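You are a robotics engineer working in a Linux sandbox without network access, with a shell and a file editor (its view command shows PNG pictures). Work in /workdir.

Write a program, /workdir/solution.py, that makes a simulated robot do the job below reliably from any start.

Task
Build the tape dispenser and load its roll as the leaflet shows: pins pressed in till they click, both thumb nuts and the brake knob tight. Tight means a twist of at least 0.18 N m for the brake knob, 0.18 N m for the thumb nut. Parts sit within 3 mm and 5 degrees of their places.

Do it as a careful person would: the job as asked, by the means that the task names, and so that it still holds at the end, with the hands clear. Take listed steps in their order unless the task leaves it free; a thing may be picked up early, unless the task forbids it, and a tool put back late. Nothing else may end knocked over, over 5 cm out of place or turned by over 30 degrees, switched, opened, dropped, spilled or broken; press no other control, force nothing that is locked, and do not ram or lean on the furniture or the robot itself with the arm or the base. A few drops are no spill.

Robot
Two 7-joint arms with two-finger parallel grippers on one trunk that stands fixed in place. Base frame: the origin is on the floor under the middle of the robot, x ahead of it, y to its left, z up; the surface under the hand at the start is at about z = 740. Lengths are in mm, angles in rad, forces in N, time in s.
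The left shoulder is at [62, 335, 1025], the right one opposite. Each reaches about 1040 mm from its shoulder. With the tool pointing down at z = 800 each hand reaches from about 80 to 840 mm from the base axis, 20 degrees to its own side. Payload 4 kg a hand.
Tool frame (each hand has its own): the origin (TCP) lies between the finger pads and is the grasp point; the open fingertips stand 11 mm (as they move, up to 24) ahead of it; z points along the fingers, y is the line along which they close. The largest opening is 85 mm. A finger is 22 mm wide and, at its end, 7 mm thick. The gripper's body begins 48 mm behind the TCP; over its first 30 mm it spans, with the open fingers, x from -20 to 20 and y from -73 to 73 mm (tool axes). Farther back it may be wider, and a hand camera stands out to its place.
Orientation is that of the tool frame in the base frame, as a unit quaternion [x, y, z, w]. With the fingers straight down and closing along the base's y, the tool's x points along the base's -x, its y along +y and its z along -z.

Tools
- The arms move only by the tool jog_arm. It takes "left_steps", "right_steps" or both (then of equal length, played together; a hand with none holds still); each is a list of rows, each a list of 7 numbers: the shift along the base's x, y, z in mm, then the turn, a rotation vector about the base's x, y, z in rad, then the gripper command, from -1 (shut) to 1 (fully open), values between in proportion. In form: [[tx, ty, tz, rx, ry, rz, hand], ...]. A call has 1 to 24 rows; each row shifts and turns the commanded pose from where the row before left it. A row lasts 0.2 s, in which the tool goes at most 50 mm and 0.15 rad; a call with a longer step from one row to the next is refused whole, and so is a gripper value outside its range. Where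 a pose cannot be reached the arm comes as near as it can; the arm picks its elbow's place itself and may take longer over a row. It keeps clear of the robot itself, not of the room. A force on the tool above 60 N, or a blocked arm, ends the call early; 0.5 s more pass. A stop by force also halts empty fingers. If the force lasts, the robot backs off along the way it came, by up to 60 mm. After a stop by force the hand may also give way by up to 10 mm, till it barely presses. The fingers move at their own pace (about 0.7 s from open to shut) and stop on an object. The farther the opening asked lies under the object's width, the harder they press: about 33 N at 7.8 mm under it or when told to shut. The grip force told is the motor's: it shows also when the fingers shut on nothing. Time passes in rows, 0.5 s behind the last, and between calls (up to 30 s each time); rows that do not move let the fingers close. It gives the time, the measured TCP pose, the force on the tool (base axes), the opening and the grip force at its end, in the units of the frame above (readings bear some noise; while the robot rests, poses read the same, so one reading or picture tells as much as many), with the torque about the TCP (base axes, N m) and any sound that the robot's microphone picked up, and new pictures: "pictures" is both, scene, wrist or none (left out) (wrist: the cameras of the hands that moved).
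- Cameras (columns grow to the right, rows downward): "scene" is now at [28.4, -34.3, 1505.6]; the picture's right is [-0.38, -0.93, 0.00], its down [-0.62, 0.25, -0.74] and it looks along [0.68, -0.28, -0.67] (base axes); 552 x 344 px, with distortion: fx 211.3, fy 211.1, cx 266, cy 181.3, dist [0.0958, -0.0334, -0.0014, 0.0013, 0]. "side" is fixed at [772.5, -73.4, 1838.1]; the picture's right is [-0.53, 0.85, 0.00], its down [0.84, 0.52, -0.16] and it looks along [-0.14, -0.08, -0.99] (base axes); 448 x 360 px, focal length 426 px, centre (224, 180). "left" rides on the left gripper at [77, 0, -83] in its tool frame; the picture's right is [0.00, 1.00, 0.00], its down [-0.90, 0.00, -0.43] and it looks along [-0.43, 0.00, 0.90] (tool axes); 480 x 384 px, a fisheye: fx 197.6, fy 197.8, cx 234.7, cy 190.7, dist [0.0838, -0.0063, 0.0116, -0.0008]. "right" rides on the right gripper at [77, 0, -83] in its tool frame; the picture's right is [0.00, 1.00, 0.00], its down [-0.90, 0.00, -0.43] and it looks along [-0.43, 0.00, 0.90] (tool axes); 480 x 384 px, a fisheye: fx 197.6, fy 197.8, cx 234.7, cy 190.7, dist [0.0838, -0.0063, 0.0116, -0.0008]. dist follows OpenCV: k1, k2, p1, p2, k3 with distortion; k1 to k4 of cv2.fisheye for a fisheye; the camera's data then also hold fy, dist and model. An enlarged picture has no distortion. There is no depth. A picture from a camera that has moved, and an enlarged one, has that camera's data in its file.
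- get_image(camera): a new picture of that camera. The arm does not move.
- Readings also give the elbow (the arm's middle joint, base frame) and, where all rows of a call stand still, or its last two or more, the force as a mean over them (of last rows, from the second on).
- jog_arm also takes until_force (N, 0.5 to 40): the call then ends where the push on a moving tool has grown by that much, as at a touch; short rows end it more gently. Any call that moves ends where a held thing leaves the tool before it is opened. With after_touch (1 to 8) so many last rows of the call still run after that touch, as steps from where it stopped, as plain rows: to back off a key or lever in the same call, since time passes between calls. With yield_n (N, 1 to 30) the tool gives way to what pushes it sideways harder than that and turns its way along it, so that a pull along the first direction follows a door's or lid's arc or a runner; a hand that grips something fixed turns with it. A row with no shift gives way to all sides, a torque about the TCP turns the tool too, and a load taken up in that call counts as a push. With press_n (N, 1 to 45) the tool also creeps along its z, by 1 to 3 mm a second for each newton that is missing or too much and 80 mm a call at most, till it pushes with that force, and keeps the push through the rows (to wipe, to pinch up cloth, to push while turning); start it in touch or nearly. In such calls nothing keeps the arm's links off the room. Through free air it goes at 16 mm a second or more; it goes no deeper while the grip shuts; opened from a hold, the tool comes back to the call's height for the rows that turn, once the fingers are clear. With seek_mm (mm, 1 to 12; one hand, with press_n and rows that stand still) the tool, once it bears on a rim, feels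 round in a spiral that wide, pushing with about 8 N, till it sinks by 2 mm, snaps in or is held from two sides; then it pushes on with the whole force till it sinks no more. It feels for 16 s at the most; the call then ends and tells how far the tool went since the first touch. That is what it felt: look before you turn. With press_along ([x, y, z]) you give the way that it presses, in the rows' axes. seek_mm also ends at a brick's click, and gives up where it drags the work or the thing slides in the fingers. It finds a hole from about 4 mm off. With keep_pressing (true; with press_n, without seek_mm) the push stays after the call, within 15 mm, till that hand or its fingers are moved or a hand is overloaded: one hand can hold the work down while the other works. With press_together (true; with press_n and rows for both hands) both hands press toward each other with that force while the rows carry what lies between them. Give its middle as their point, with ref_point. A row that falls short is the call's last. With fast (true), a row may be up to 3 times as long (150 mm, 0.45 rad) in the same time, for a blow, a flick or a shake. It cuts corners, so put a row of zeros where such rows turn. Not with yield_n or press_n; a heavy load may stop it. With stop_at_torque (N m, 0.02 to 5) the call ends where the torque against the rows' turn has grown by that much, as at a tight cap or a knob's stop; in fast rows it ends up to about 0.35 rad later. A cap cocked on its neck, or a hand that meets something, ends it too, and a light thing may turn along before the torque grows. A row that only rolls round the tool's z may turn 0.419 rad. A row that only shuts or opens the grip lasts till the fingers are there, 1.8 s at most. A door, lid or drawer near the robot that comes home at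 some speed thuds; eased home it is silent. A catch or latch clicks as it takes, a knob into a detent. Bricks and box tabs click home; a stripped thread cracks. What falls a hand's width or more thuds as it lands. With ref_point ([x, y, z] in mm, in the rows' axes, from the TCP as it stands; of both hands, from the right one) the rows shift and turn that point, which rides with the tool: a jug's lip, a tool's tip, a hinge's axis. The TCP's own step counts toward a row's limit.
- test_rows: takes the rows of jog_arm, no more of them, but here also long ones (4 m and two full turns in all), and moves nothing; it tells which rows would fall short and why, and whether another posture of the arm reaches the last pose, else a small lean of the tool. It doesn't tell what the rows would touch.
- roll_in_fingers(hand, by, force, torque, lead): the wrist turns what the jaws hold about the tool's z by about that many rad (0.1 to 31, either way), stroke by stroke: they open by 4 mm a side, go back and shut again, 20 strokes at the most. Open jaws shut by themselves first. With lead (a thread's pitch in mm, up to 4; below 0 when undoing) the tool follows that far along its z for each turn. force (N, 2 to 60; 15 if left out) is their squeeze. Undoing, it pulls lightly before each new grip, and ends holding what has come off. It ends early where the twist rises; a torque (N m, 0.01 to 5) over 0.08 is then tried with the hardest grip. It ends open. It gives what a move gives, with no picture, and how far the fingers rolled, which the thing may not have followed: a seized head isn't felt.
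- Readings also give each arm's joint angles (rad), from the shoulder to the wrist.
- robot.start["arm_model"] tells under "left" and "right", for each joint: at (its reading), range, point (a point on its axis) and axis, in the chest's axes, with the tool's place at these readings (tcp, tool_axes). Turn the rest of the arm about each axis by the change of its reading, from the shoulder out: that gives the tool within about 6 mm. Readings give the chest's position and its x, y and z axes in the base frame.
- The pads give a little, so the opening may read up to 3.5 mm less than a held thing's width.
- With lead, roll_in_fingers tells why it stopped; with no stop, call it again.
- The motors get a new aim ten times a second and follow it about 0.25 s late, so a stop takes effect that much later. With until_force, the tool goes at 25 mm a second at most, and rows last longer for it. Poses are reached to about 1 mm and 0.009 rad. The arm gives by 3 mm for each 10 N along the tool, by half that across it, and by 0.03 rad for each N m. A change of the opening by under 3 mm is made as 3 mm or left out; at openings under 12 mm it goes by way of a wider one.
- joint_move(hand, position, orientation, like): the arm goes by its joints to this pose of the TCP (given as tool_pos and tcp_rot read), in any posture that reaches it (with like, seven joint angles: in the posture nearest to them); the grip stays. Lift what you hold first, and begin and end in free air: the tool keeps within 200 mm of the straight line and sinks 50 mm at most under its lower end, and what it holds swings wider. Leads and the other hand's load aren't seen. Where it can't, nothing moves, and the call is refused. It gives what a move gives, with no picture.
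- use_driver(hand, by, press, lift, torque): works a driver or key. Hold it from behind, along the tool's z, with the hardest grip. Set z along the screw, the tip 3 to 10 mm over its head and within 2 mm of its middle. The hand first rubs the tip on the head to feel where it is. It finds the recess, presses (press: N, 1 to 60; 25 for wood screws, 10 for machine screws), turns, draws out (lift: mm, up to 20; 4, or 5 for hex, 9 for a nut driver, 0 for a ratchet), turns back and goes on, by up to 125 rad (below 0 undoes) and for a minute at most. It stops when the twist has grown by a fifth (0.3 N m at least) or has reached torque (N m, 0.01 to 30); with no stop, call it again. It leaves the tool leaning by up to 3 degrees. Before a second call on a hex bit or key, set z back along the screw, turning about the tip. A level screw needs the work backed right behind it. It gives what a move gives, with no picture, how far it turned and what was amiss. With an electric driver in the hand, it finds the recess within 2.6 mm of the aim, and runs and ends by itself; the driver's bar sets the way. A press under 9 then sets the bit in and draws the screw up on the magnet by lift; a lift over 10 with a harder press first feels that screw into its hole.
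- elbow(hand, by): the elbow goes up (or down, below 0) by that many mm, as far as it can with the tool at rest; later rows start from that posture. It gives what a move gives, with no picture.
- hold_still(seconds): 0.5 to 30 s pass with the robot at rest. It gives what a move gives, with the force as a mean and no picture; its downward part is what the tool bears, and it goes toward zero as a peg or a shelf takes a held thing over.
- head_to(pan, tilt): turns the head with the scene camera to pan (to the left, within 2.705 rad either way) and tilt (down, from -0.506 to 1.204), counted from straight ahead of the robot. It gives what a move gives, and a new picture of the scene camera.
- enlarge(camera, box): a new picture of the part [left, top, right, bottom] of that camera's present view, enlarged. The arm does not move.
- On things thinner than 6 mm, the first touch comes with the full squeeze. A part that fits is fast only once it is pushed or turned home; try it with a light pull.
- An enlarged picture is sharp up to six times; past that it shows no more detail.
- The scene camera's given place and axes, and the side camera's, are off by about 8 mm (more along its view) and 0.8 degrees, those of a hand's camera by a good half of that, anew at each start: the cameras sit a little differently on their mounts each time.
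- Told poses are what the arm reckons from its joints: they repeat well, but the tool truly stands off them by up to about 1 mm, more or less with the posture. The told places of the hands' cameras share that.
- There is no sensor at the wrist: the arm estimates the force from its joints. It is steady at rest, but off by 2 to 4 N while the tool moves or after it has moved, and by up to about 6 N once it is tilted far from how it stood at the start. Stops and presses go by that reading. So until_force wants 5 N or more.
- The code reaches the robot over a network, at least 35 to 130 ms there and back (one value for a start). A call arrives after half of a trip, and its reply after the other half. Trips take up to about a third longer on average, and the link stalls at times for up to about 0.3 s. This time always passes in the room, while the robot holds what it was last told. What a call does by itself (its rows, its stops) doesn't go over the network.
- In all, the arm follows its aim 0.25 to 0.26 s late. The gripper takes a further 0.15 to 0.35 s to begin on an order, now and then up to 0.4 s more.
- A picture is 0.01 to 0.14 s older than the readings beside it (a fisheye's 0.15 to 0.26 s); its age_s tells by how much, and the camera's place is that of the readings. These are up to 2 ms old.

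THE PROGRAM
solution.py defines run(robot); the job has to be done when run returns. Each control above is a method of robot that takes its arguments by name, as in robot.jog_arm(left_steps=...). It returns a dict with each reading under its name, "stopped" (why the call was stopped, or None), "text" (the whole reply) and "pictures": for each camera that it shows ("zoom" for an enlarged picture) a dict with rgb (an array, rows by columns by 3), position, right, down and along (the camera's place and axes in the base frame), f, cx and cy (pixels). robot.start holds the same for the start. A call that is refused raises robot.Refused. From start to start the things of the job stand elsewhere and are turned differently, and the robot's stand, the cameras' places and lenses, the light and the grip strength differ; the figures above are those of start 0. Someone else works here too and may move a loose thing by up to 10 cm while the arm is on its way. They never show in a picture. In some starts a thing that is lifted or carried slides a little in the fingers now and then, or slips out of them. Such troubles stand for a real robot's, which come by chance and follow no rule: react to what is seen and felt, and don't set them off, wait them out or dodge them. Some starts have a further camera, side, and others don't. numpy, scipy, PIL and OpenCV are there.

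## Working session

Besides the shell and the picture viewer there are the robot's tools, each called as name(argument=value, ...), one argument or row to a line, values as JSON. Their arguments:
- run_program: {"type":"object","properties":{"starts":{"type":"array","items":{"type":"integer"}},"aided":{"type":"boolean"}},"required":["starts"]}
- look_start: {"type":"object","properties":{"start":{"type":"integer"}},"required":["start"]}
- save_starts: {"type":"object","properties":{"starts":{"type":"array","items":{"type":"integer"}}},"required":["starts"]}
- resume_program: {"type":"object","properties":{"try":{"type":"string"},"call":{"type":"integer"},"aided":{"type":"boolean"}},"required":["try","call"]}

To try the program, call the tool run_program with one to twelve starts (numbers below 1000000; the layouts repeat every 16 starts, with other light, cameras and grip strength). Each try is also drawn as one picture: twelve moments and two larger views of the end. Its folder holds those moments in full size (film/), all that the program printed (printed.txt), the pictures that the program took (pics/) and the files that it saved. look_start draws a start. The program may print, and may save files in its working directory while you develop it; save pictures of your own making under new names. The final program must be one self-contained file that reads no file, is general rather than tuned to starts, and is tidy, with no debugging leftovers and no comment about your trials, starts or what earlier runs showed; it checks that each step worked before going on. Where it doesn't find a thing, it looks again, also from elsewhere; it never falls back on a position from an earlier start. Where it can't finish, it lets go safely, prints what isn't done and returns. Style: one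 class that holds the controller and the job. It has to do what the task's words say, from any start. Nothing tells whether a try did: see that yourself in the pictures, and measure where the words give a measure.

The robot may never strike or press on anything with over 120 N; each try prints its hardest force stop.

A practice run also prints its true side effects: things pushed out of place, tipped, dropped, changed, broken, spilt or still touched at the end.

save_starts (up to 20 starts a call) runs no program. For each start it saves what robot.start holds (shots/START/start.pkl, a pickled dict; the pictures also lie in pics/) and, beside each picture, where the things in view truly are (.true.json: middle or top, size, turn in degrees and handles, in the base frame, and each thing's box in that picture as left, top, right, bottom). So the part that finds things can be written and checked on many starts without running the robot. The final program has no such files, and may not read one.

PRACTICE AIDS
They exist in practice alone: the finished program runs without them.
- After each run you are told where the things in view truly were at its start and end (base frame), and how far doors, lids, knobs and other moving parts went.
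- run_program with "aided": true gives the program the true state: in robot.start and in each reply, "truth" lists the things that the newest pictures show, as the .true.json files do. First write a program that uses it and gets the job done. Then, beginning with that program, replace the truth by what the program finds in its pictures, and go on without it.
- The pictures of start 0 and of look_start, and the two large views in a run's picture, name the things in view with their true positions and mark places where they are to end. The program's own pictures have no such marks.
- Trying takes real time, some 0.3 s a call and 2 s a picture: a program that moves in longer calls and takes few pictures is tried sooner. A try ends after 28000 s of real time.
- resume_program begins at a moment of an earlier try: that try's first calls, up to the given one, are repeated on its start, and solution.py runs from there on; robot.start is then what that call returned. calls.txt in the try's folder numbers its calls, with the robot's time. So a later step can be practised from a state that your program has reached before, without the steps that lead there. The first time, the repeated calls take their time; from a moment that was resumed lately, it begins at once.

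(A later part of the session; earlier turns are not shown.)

```bash
cd /workdir && wc -l src/*.py devtail.py mk.sh && cat mk.sh && cat src/a_geom.py src/b_vis.py
```

```text
  233 src/a_geom.py
  139 src/b_vis.py
  114 src/c_kit.py
  109 src/d_arm.py
  315 src/e_find.py
  116 src/e_plan.py
  232 src/f_ctl.py
  162 src/g_job.py
  405 src/h_act.py
   71 devtail.py
    8 mk.sh
 1904 total
#!/bin/bash
# mk.sh [snapshot] [upto]
cd /workdir
cat src/[a-h]_*.py devtail.py > solution.py
if [ -n "$1" ] && [ "$1" != "-" ]; then echo "RESUME='/workdir/$1'" >> solution.py; else echo "RESUME=None" >> solution.py; fi
echo "UPTO=${2:-None}" >> solution.py
echo "DROP=${3:-None}" >> solution.py
python -m py_compile solution.py
import itertools
import re
from types import SimpleNamespace as Bag

import cv2
import numpy as np
from scipy import ndimage
from scipy.spatial.transform import Rotation

# ----------------------------------------------------------------------------
# Poses: 4 x 4 matrices, mm and rad
# ----------------------------------------------------------------------------

UP = np.array([0.0, 0.0, 1.0])
deg = np.radians


def pose(at=(0, 0, 0), turn=(0, 0, 0)):
    T = np.eye(4)
    T[:3, :3] = Rotation.from_rotvec(turn).as_matrix()
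    T[:3, 3] = at
    return T


def inv(T):
    return np.linalg.inv(T)


def apply(T, points):
    return np.asarray(points, float) @ T[:3, :3].T + T[:3, 3]


def spread(poses, points):
    """The points at each of many poses."""
    return points @ np.swapaxes(poses[..., :3, :3], -1, -2) + poses[..., None, :3, 3]


def shifted(T, by):
    return pose(by) @ T


def nudged(T, step):
    """T shifted by step[:3] and turned by step[3:] about its own origin."""
    N = pose(T[:3, 3] + step[:3], step[3:])
    N[:3, :3] = N[:3, :3] @ T[:3, :3]
    return N


def offset(A, B):
    """The step for which nudged(A, step) is B."""
    turn = Rotation.from_matrix(B[:3, :3] @ A[:3, :3].T).as_rotvec()
    return np.concatenate([B[:3, 3] - A[:3, 3], turn])


def norm(v):
    return np.linalg.norm(v, axis=-1)


def unit(v):
    return v / np.maximum(norm(v), 1e-9)[..., None]


def shortened(v, by):
    return unit(v) * max(norm(v) - by, 0)


def angle(a, b):
    return np.arccos(np.clip(np.sum(unit(a) * unit(b), axis=-1), -1, 1))


def wrap(a):
    return (a + np.pi) % (2 * np.pi) - np.pi


def pointing_down(heading=0.0, lean=0.0):
    """Tool pose with the camera toward `heading`; lean > 0 lifts the camera."""
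    return pose(turn=UP * heading) @ pose(turn=(np.pi, 0, 0)) @ pose(turn=(0, lean, 0))


# ----------------------------------------------------------------------------
# Solids: blocks, turned shapes and the rims of drilled holes
# ----------------------------------------------------------------------------

GRID = 0.125


def block(x, y, z):
    lo, hi = np.sort(np.array([x, y, z], float), axis=1).T
    return Bag(kind="block", mid=(lo + hi) / 2, half=(hi - lo) / 2)


def turned(profile, at=(0, 0)):
    """A solid of revolution; the (radius, z) profile runs counter-clockwise."""
    profile = np.array(profile, float)
    radius, low, high = profile[:, 0].max(), profile[:, 1].min(), profile[:, 1].max()
    origin = np.array([0.0, low - 2])
    inside = np.zeros((int((high - low + 4) / GRID) + 1, int((radius + 2) / GRID) + 1), np.uint8)
    cv2.fillPoly(inside, [np.round((profile - origin) / GRID).astype(np.int32)], 1)
    table = ndimage.distance_transform_edt(1 - inside) - ndimage.distance_transform_edt(inside)
    return Bag(kind="turned", profile=profile, at=np.array(at, float), origin=origin,
               table=table * GRID, mid=np.array([*at, (low + high) / 2]),
               half=np.array([radius, radius, (high - low) / 2]))


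def tube(bore, radius, low, high, bevel=0.8, at=(0, 0)):
    return turned([(bore, low), (radius - bevel, low), (radius, low + bevel),
                   (radius, high - bevel), (radius - bevel, high), (bore, high)], at)


def hole(radius, low, high, at):
    return Bag(kind="hole", radius=radius, ends=(low, high), at=np.array(at, float))


def distance(solids, points):
    """Signed distance of points from a union of solids."""
    best = np.full(points.shape[:-1], np.inf)
    for s in solids:
        if s.kind == "block":
            q = np.abs(points - s.mid) - s.half
            d = norm(np.maximum(q, 0)) + np.minimum(q.max(axis=-1), 0)
        elif s.kind == "turned":
            r = np.hypot(points[..., 0] - s.at[0], points[..., 1] - s.at[1]) / GRID
            z = (points[..., 2] - s.origin[1]) / GRID
            col = np.minimum(r + 0.5, s.table.shape[1] - 1).astype(int)
            row = np.clip(z + 0.5, 0, s.table.shape[0] - 1).astype(int)
            d = s.table[row, col] + GRID * np.maximum(np.hypot(r - col, z - row) - 0.75, 0)
        else:
            continue
        best = np.minimum(best, d)
    return best


def circle(radius, z, at, step):
    count = int(np.clip(2 * np.pi * radius / step, 12, 72))
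    a = (np.arange(count) + 0.5) * 2 * np.pi / count
    out = np.stack([np.cos(a), np.sin(a), 0 * a], axis=1)
    return np.array([*at, z]) + radius * out, out


def line(a, b, step):
    count = max(int(norm(b - a) / step), 1)
    return a + (b - a) * ((np.arange(count) + 0.5) / count)[:, None]


def lattice(x, y, z, step):
    axes = [np.linspace(a, b, int(np.ceil(abs(b - a) / step)) + 1) for a, b in (x, y, z)]
    return np.stack(np.meshgrid(*axes), axis=-1).reshape(-1, 3)


def creases(s, step):
    """Points on the sharp edges of a solid, with the normals of the two faces."""
    if s.kind == "block":
        axes = np.eye(3)
        for k, a, b in itertools.product(range(3), (-1, 1), (-1, 1)):
            n1, n2 = a * axes[k - 1], b * axes[k - 2]
            mid = s.mid + (n1 + n2) * s.half
            yield line(mid - axes[k] * s.half, mid + axes[k] * s.half, step), n1, n2
    elif s.kind == "hole":
        for z, face in zip(s.ends, (-UP, UP)):
            points, out = circle(s.radius, z, s.at, step)
            yield points, face, -out
    else:
        run = np.roll(s.profile, -1, axis=0) - s.profile
        normals = unit(run[:, ::-1] * (1, -1))
        for i, (r, z) in enumerate(s.profile):
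            if r > 0:
                points, out = circle(r, z, s.at, step)
                n1, n2 = (n[0] * out + n[1] * UP for n in (normals[i - 1], normals[i]))
                yield points, n1, n2


def flanks(s, eye, step):
    """The straight outlines of a turned solid, as seen from `eye`."""
    toward = eye[:2] - s.at
    for a, b in zip(s.profile, np.roll(s.profile, -1, axis=0)):
        if b[1] - a[1] < 2 or a[0] == 0:
            continue
        nr, nz = unit(np.array([b[1] - a[1], a[0] - b[0]]))
        cos = (nr * a[0] - nz * (eye[2] - a[1])) / (nr * max(norm(toward), 1e-6))
        if abs(cos) < 1:
            for side in (-1, 1):
                t = np.arctan2(toward[1], toward[0]) + side * np.arccos(cos)
                out = np.array([np.cos(t), np.sin(t), 0])
                p, q = (np.array([*s.at, z]) + r * out for r, z in (a, b))
                yield line(p, q, step), unit(q - p), nr * out + nz * UP


def outline(solids, eye, step):
    """Edge points that face `eye`: places, directions, outward normals, and
    whether each is a silhouette (rather than a fold between two seen faces)."""
    pieces = []
    for s in solids:
        cache = vars(s).setdefault("edges", {})
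        if step not in cache:
            rows = [np.hstack(np.broadcast_arrays(*c)) for c in creases(s, step)]
            cache[step] = np.vstack(rows)
        p, n1, n2 = np.split(cache[step], 3, axis=1)
        ray = unit(eye - p)
        a, b = np.sum(n1 * ray, axis=1), np.sum(n2 * ray, axis=1)
        rim = (np.minimum(a, b) <= 0) | (s.kind == "hole")
        seen = (a if s.kind == "hole" else np.maximum(a, b)) > 0.02
        pieces.append(np.column_stack([p, np.cross(n1, n2), n1 + n2, rim])[seen])
        if s.kind == "turned":
            for points, along, out in flanks(s, eye, step):
                pieces.append(np.hstack([points, np.tile([*along, *out, 1], (len(points), 1))]))
    table = np.vstack(pieces)
    return table[:, :3], unit(table[:, 3:6]), unit(table[:, 6:9]), table[:, 9] > 0


def body(solids, T):
    """Solids at a pose, with a bounding sphere."""
    filled = [s for s in solids if s.kind != "hole"]
    lo = np.min([s.mid - s.half for s in filled], axis=0)
    hi = np.max([s.mid + s.half for s in filled], axis=0)
    return Bag(solids=solids, T=T, back=inv(T), mid=apply(T, (lo + hi) / 2), reach=norm(hi - lo) / 2)


def clearance(bodies, points, enough=30.0):
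    """Distance of each point from the nearest body, up to `enough`."""
    best = np.full(points.shape[:-1], enough)
    for b in bodies:
        near = norm(points - b.mid) < b.reach + enough
        if near.any():
            best[near] = np.minimum(best[near], distance(b.solids, apply(b.back, points[near])))
    return best


def hidden(bodies, points, eye):
    depths = np.cumsum(np.linspace(0.6, 5.0, 42))
    along = points[:, None] + unit(eye - points)[:, None] * depths[:, None]
    return clearance(bodies, along, 1.0).min(axis=1) < -0.25


# ----------------------------------------------------------------------------
# Pictures: projecting, finding edges, fitting solids to them
# ----------------------------------------------------------------------------


def make_view(picture, tool, mount):
    """An enlarged (so undistorted) picture, taken at a tool pose."""
    rgb = np.asarray(picture["rgb"], np.float32)
    soft = cv2.GaussianBlur(np.log(rgb + 20), (0, 0), 0.9)
    return Bag(rgb=rgb, soft=soft, f=picture["f"], centre=np.array([picture["cx"], picture["cy"]]) - 0.5,
               size=np.array(rgb.shape[1::-1]), tool=tool, T=tool @ mount, maps={})


def project(view, points):
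    p = apply(inv(view.T), points)
    return view.centre + view.f * p[..., :2] / np.maximum(p[..., 2:], 1.0)


def sight_lines(view, pixels):
    flat = (np.asarray(pixels, float) - view.centre) / view.f
    return unit(np.concatenate([flat, np.ones_like(flat[..., :1])], axis=-1) @ view.T[:3, :3].T)


def on_level(view, pixels, z):
    ray, eye = sight_lines(view, pixels), view.T[:3, 3]
    return eye + ray * ((z - eye[2]) / np.minimum(ray[..., 2], -1e-3))[..., None]


def within(view, pixels, margin=3):
    return np.all((pixels >= margin) & (pixels <= view.size - 1 - margin), axis=-1)


def sample(image, pixels):
    grid = np.asarray(pixels, np.float32)
    return cv2.remap(image, grid[..., 0], grid[..., 1], cv2.INTER_LINEAR, borderMode=cv2.BORDER_REPLICATE)


def ramp(x, low, high):
    return np.clip((x - low) / (high - low), 0, 1)


def grown(mask, by):
    return cv2.dilate(mask, cv2.getStructuringElement(cv2.MORPH_ELLIPSE, (2 * int(by + 0.5) + 1,) * 2))


def likeness(view, colour):
    """How well each pixel has a colour, judged against the kit board's grey."""
    if colour not in view.maps:
        level = np.log(cv2.GaussianBlur(view.rgb, (0, 0), 0.8) + 8) - np.log(view.board + 8)
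        red, green, blue = np.moveaxis(level.astype(np.float32), -1, 0)
        warm, yellow = red - green, green - blue
        grey = 1 - ramp(np.maximum(np.abs(warm - 0.03), np.abs(yellow)), 0.13, 0.22)

        def lighter(size):
            """Than the surroundings, `size` mm across."""
            coarse = np.clip(128 + 64 * blue[::2, ::2], 0, 255).astype(np.uint8)
            around = cv2.medianBlur(coarse, int(np.clip(size * view.scale / 2, 3, 250)) | 1)
            return blue - (cv2.resize(around, blue.shape[::-1]) - 128.0) / 64

        def glossy():
            """Steel mirrors what is round it, so it shows as a band of sharp changes."""
            change = norm(np.concatenate(np.gradient(view.soft, axis=(0, 1)), axis=-1))
            band = grown(ramp(change, 0.012 + 0.08 / view.scale, 0.025 + 0.16 / view.scale), 1.8 * view.scale)
            return 1 - grown(1 - band, 1.8 * view.scale + 1.5)

        view.maps[colour] = {
            "orange": lambda: ramp(warm, 0.13, 0.25) * ramp(yellow, 0.12, 0.25),
            "brass": lambda: np.maximum(ramp(yellow, 0.16, 0.36) * ramp(0.4 - np.abs(warm - 0.18), 0, 0.1),
                                        0.7 * ramp(lighter(50), 0.2, 0.4) * ramp(green, 0.25, 0.45)),
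            "red": lambda: ramp(warm - np.abs(yellow), 0.2, 0.45),
            "green": lambda: ramp(-warm, 0.08, 0.18) * ramp(yellow, -0.03, 0.08),
            "blue": lambda: ramp(-yellow, 0.13, 0.28) * ramp(-warm, 0.04, 0.13),
            "black": lambda: ramp(-red, 0.2, 0.42) * grey,
            "white": lambda: ramp(np.minimum(lighter(70), blue), 0.1, 0.3) * grey * ramp(blue - red, -0.24, -0.1),
            "steel": glossy,
        }[colour]().astype(np.float32)
    return view.maps[colour]


def seen_edges(view, solids, T, others, step):
    """The edges of a thing that should show in a view; `outer` marks its outline."""
    eye = view.T[:3, 3]
    own, along, out, rim = outline(solids, apply(inv(T), eye), step)
    points = apply(T, own)
    pixels = project(view, points)
    keep = within(view, pixels)
    keep[keep] = ~hidden([body(solids, T), *others], points[keep], eye)
    own, along, out, rim, pixels = (a[keep] for a in (own, along, out, rim, pixels))
    normal = unit((project(view, apply(T, own + 0.1 * along)) - pixels)[:, ::-1] * (1, -1))
    outward = project(view, apply(T, own + 0.1 * out)) - pixels
    normal *= np.where(np.sum(normal * outward, axis=1) < 0, -1, 1)[:, None]
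    scale = view.f / norm(body(solids, T).mid - eye)
    farthest = (project(view, points) @ normal.T).max(axis=0, initial=-np.inf)
    outer = rim & (np.sum(pixels * normal, axis=1) > farthest - 0.7 * scale)
    return Bag(view=view, own=own, pixels=pixels, normal=normal, rim=rim, outer=outer, scale=scale)


def match_edges(e, span, image=None):
    """Looks up to `span` pixels across each edge for the step in the picture."""
    image = e.view.soft if image is None else image
    across = np.arange(-np.ceil(span) - 2, np.ceil(span) + 3)
    sideways = np.array([-1.5, 0, 1.5])[:, None, None, None] * (e.normal[:, ::-1] * (1, -1))[:, None]
    grid = e.pixels[:, None] + across[:, None] * e.normal[:, None]
    colours = np.mean([sample(image, grid + s) for s in sideways], axis=0)
    slope = norm(colours[:, 2:] - colours[:, :-2]) / 2
    left, mid, right = slope[:, :-2], slope[:, 1:-1], slope[:, 2:]
    strength = mid / (mid + 0.05)
    rating = np.where((mid >= left) & (mid > right), strength, 0) * np.exp(-0.7 * (across[2:-2] / span) ** 2)
    rows, best = np.arange(len(rating)), rating.argmax(axis=1)
    l, m, r = left[rows, best], mid[rows, best], right[rows, best]
    shift = across[2:-2][best] + np.clip((l - r) / np.minimum(2 * (l + r - 2 * m), -1e-6), -0.5, 0.5)
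    e.found = e.pixels + shift[:, None] * e.normal
    e.shift = shift
    e.strength = np.where(rating[rows, best] > 0, np.clip((m - 0.012) / 0.04, 0, 1), 0)
    return e


def misses(e, T):
    return np.sum((project(e.view, apply(T, e.own)) - e.found) * e.normal, axis=1)


def robust_solve(residuals, weights, prior, start, width):
    """Gauss-Newton with Cauchy weights; `prior` gives further, plain residuals."""
    x = np.array(start, float)
    probes = 1e-4 * np.eye(len(x))
    for _ in range(3):
        r, p = residuals(x), prior(x)
        J = np.stack([residuals(x + d) - r for d in probes], axis=1) / 1e-4
        P = np.stack([prior(x + d) - p for d in probes], axis=1) / 1e-4
        step = np.zeros(len(x))
        for _ in range(3):
            w = weights / (1 + ((r + J @ step) / width) ** 2) / width ** 2
            step = -np.linalg.solve(J.T @ (J * w[:, None]) + P.T @ P, J.T @ (w * r) + P.T @ p)
        x += step
        if np.abs(J @ step).max() < 0.3:
            break
    return x
```

```bash
cd /workdir && cat src/c_kit.py src/d_arm.py
```

```text
# ----------------------------------------------------------------------------
# The kit. Its frame lies under the middle of the side plate, on the board:
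# x toward the leaflet, y toward the wiper's slot. A part's frame is at its foot.
# ----------------------------------------------------------------------------

TABLE_Z = 740.0
BOARD_THICKNESS = 12.0
BOARD_X, BOARD_Y = (-145, 185), (-430, 430)
STUDS = ((36, 80), (36, 26))
BOSSES = ((-38, 78), (-38, 30))
SPINDLE = (0, -52)
SLOT = (0, 99)
PIN_HOLDERS = ((-90, 200), (-90, 260))
WIPER_HOLDER = (-90, 330)
WASHER_STAND = (130, -200)
FLOORS = (-BOARD_THICKNESS, 0, 6, 63)  # the table, the board, the side plate and the fitted cheek plate
POST_HEIGHT = 76.0
PITCH = 1.25
THREAD = 6 * PITCH


def slot_walls(at, low, high):
    x, y = at
    return [wall for s in (-1, 1) for wall in (
        block((x - 15.6, x + 15.6), (y + 2.6 * s, y + 5.6 * s), (low, high)),
        block((x + 12.6 * s, x + 15.6 * s), (y - 2.6, y + 2.6), (low, high)))]


def knurled(radius, neck, height):
    rib = radius + 0.4
    return turned([(4.3, 0), (neck - 0.6, 0), (neck, 0.6), (neck, 3.4), (radius, 3.4), (rib, 4.4),
                   (rib, height - 1), (radius, height), (4.3, height)])


SIDE_PLATE = [
    block((-58, 58), (-110, 110), (0, 6)),
    *(turned([(0, 6), (4, 6), (4, 74), (3, 76), (0, 76)], at) for at in (*STUDS, SPINDLE)),
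    *(turned([(4.2, 6), (8, 6), (8, 11.2), (7.2, 12), (4.2, 12)], at) for at in BOSSES),
    *slot_walls(SLOT, 6, 18)]
NEST = [
    *(block((59 * s, 67 * s), y, (0, 8)) for s in (-1, 1) for y in ((-111, -81), (-18, 18), (81, 111))),
    *(block(x, (111 * s, 119 * s), (0, 8)) for s in (-1, 1) for x in ((-67, -29), (-18, 18), (29, 67)))]
HOLDERS = [
    *([tube(4.4, 11, 0, 20, at=at)] for at in PIN_HOLDERS),
    slot_walls(WIPER_HOLDER, 0, 14),
    [block((WASHER_STAND[0] - 30, WASHER_STAND[0] + 30), (WASHER_STAND[1] - 6, WASHER_STAND[1] + 6), (0, 8))]]
BOARD = [block(BOARD_X, BOARD_Y, (-BOARD_THICKNESS, 0))]
TABLE = [block((-450, 450), (-800, 800), (-80, -BOARD_THICKNESS))]
LEAFLET = [block((0, 30), (-230, 230), (0, 330))]
LEAFLET_POSE = pose((194, 0, -BOARD_THICKNESS), (0, 0.56, 0))


def kind(name, colour, solids, holds, entry, spins=24, flips=False, stands=True, screws=False):
    """holds: (turn about z, offset along the closing line, width, lowest z, highest z,
    half length) of each place that the jaws can take; entry: the height over the board
    at which the part meets what it goes onto; spins, flips: its symmetry."""
    shape = body(solids, np.eye(4))
    height = 2 * shape.mid[2]
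    twins = [pose(turn=UP * 2 * np.pi * i / spins) for i in range(spins)]
    if flips:
        twins += [t @ pose(UP * height, (np.pi, 0, 0)) for t in twins]
    skin = np.vstack([c[0] for s in solids if s.kind != "hole" for c in creases(s, 6)])
    grid = lattice(*zip(skin.min(axis=0) + 1, skin.max(axis=0) - 1), max(shape.reach / 10, 3))
    return Bag(name=name, colour=colour, solids=solids, holds=holds, entry=entry, height=height,
               mid=shape.mid, reach=shape.reach, round=spins > 2, flips=flips, stands=stands,
               screws=screws, twins=np.array(twins), skin=skin,
               bulk=np.vstack([skin, grid[distance(solids, grid) < 0]]))


PIN = kind("axle pin", "steel",
           [turned([(0, 0), (2.5, 0), (4, 2.5), (4, 63.5), (2.5, 66), (0, 66)])],
           [(0, 0, 8, 36, 63, 0)], 12, flips=True, stands=False)
PRESSURE_ROLLER = kind("pressure roller", "black", [tube(4.5, 14, 0, 44)],
                       [(0, 0, 28, 16, 43, 0)], 68, flips=True)
GUIDE_ROLLER = kind("guide roller", "white", [tube(4.5, 10, 0, 44)],
                    [(0, 0, 20, 16, 43, 0)], 68, flips=True)
HAND_GRIP = kind("hand grip", "black",
                 [block((-12, 12), (-40, 40), (0, 52)), hole(4.7, 0, 52, (0, 27)), hole(4.7, 0, 52, (0, -27))],
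                 [(np.pi / 2, 0, 24, 22, 52, 8), (0, 0, 80, 16, 44, 8)], 76, spins=2, flips=True)
WIPER = kind("tape wiper", "blue", [block((-12, 12), (-2, 2), (0, 50))],
             [(0, 0, 4, 26, 50, 4), (np.pi / 2, 0, 24, 26, 50, 2)], 18, spins=2, flips=True, stands=False)
CHEEK = kind("cheek plate", "orange",
             [block((-52, 52), (-50, 50), (0, 5)), block((-8, 4), (-20, 20), (5, 21)),
              *(hole(4.85, 0, 5, (x + 2, y - 58)) for x, y in (*STUDS, *BOSSES))],
             [(np.pi / 2, 2, 12, 7, 21, 6)], 76, spins=1)
NUT = kind("thumb nut", "black", [knurled(12, 8.6, 15)], [(0, 0, 24.5, 3.4, 15, 0)], 76, screws=True)
WASHER = kind("brake washer", "white", [tube(4.6, 17, 0, 4, 0.6)], [(0, 0, 34, 0, 4, 0)], 76, flips=True)
HUB = kind("roll hub", "orange",
           [turned([(4.5, 0), (44, 0), (44, 3), (37.6, 3), (37.6, 23.6), (34, 29), (13.5, 29),
                    (13.5, 43.2), (12.7, 44), (4.5, 44)])],
           [(0, 0, 27, 31, 44, 0)], 76)
ROLL = kind("tape roll", "green", [tube(38.1, 50, 0, 48), hole(41.1, 0, 48, (0, 0))],
            [(0, 43.4, 13, 29, 48, 0), (0, -43.4, 13, 29, 48, 0)], 39, flips=True)
COLLAR = kind("brake collar", "brass", [tube(4.6, 11, 0, 12)], [(0, 0, 22, 1, 11.5, 0)], 76, flips=True)
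KNOB = kind("brake knob", "red", [knurled(16, 11, 18)], [(0, 0, 32.5, 3.4, 18, 0)], 76, screws=True)

# The leaflet's steps in order: what goes where, and where the kit holds it, if anywhere.
STEPS = (
    (PIN, (*BOSSES[1], 2), (*PIN_HOLDERS[0], 0)),
    (PIN, (*BOSSES[0], 2), (*PIN_HOLDERS[1], 0)),
    (GUIDE_ROLLER, (*BOSSES[1], 12), None),
    (PRESSURE_ROLLER, (*BOSSES[0], 12), None),
    (HAND_GRIP, (36, 53, 6), None),
    (WIPER, (*SLOT, 6), (*WIPER_HOLDER, 0)),
    (CHEEK, (-2, 58, 58), None),
    (NUT, (*STUDS[0], 63), None),
    (NUT, (*STUDS[1], 63), None),
    (WASHER, (*SPINDLE, 6), (*WASHER_STAND, 8)),
    (HUB, (*SPINDLE, 10), None),
    (ROLL, (*SPINDLE, 13), None),
    (COLLAR, (*SPINDLE, 54), None),
    (KNOB, (*SPINDLE, 66), None))


# ----------------------------------------------------------------------------
# The arm and its hand
# ----------------------------------------------------------------------------

HANDS = ("right", "left")
OPEN = 85.0
CAMERA_MOUNT = pose((77, 0, -83), (0, deg(-25.5), 0)) @ pose(turn=UP * np.pi / 2)
PALM = [block((-19, 19), (-68, 68), (-100, -46))]


def fingertip(gap):
    """How far the fingertips stand ahead of the TCP at an opening."""
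    return np.sqrt(57.5 ** 2 - (gap / 2 - 5.7) ** 2) - 33


def finger_solids(gap):
    tip, g = fingertip(gap), gap / 2
    return [solid for s in (-1, 1) for solid in (
        block((-11, 11), (s * g, s * (g + 6.5)), (tip - 37.5, tip)),
        block((-9, 9), (s * (g + 6.5), s * (g + 13.5)), (tip - 37.5, tip - 6)),
        block((-19, 19), (s * (g + 1), s * (g + 15)), (tip - 52, tip - 37.5)),
        block((-14, 14), (s * (g + 15), s * (g + 32)), (tip - 58, tip - 39)))]


def pad_points(gap):
    """Points on the ends of the fingers, whose corners are rounded."""
    tip, g = fingertip(gap), gap / 2
    return np.vstack([points for s in (-1, 1) for points in (
        lattice((-8.5, 8.5), (s * g, s * (g + 6.5)), (tip, tip), 6.5),
        lattice((-11, 11), (s * g, s * (g + 6.5)), (tip - 2.5, tip - 2.5), 22),
        lattice((-11, 11), (s * g, s * (g + 6.5)), (tip - 10, tip - 18), 22),
        lattice((-9, 9), (s * (g + 13.5),) * 2, (tip - 6, tip - 16), 10))])


def hull_points(gap):
    """Points on the rest of the hand: linkage, palm, cameras and wrist."""
    tip, g = fingertip(gap), gap / 2
    wrist = [circle(r, z, (0, 0), 25)[0] for r, z in ((38, -102), (38, -135), (40, -170), (42, -215), (48, -270),
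                                                      (52, -310))]
    sides = [points for s in (-1, 1) for points in (
        lattice((-11, 11), (s * g, s * (g + 13.5)), (tip - 27, tip - 27), 11),
        lattice((-19, 19), (s * (g + 1), s * (g + 15)), (tip - 38, tip - 38), 14),
        lattice((-14, 14), (s * (g + 31),) * 2, (tip - 40, tip - 55), 15),
        lattice((-14, 14), (s * 68,) * 2, (-65, -90), 28))]
    return np.vstack([*wrist, *sides, lattice((-16, 16), (-30, 30), (-48, -48), 10),
                      lattice((-20, 20), (-42, 42), (-75, -75), 28),
                      lattice((58, 98), (-18, 18), (-80, -118), 20),
                      lattice((78, 78), (-46, 46), (-140, -170), 31)])


def arm_lengths(model, chest):
    points = np.array(model["point"], float)
    side = -np.sign(model["axis"][0][2])
    return Bag(shoulder=np.array([*points[0, :2], points[1, 2]]) + chest, side=side,
               upper=norm(points[3] - points[1]), fore=norm(points[5] - points[3]),
               tool=norm(np.array(model["tcp"]) - points[5]), limits=np.array(model["range"])[:, 1])


def posture(arm, T):
    """Joint angles, elbow up, for tool poses, and the room that is left to the
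    nearest limit (rad; below 0 where a pose is out of reach)."""
    wrist = T[..., :3, 3] - arm.tool * T[..., :3, 2] - arm.shoulder
    span, flat = norm(wrist), norm(wrist[..., :2])
    bearing = np.arctan2(wrist[..., 1], wrist[..., 0])
    bend = np.arccos(np.clip((span ** 2 - arm.upper ** 2 - arm.fore ** 2) / (2 * arm.upper * arm.fore), -1, 1))
    lift = np.arctan2(flat, wrist[..., 2]) - np.arctan2(arm.fore * np.sin(bend), arm.upper + arm.fore * np.cos(bend))
    cb, sb, cf, sf = np.cos(bearing), np.sin(bearing), np.cos(lift + bend), np.sin(lift + bend)
    forearm = np.stack([np.stack(row, axis=-1) for row in (
        (cb * cf, sb * cf, -sf), (-sb, cb, 0 * cb), (cb * sf, sb * sf, cf))], axis=-2)
    M = forearm @ T[..., :3, :3] * (-1, -1, 1)
    sign = np.where(M[..., 0, 2] >= 0, 1, -1)
    swing = np.arctan2(sign * M[..., 1, 2], sign * M[..., 0, 2])
    pitch = sign * np.arccos(np.clip(M[..., 2, 2], -1, 1))
    roll = np.arctan2(sign * M[..., 2, 1], -sign * M[..., 2, 0])
    joints = np.stack([-arm.side * bearing, lift, 0 * lift, bend,
                       arm.side * swing, pitch, arm.side * roll], axis=-1)
    room = (arm.limits - np.abs(joints) - (0.3, 0.1, 0, 0.08, 0, 0.08, 0.4)).min(axis=-1)
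    room = np.minimum(room, arm.limits[6] - 0.4 - np.abs(wrap(swing + roll)))
    return joints, np.minimum(room, (arm.upper + arm.fore - 9 - span) / 60)


def swing_and_heading(arm, T):
    """A tool's turn as a lean from straight down and a heading; the heading is
    unwrapped round the way that the arm points, as the wrist has to turn."""
    z = T[:3, 2]
    swing = unit(np.cross(-UP, z)) * angle(-UP, z)
    x = Rotation.from_rotvec(-swing).apply(T[:3, 0])
    wrist = T[:3, 3] - arm.tool * z - arm.shoulder
    bearing = np.arctan2(wrist[1], wrist[0])
    return np.array([*swing, bearing + wrap(np.arctan2(x[1], x[0]) - bearing)])


def between(arm, A, B, shift, turn):
    """Poses after A up to B, in steps no longer than `shift` and `turn`."""
    a, b = (np.concatenate([T[:3, 3], swing_and_heading(arm, T)]) for T in (A, B))
    if norm(offset(A, B)[3:]) < 0.2:
        b[6] = a[6] + wrap(b[6] - a[6])
    count = int(max(norm(b[:3] - a[:3]) / shift, (norm(b[3:6] - a[3:6]) + abs(b[6] - a[6])) / turn)) + 1
    return [pose(v[:3], v[3:6]) @ pointing_down(v[6]) for v in np.linspace(a, b, count + 1)[1:]]


def pulled_in(arm, T):
    """T, brought nearer to the shoulder if it lies beyond the arm's stretch."""
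    wrist = T[:3, 3] - arm.tool * T[:3, 2] - arm.shoulder
    most = np.sqrt(max((arm.upper + arm.fore - 14) ** 2 - wrist[2] ** 2, 0))
    excess = max(norm(wrist[:2]) - most, 0)
    return shifted(T, np.append(-excess * unit(wrist[:2]), 0))
```

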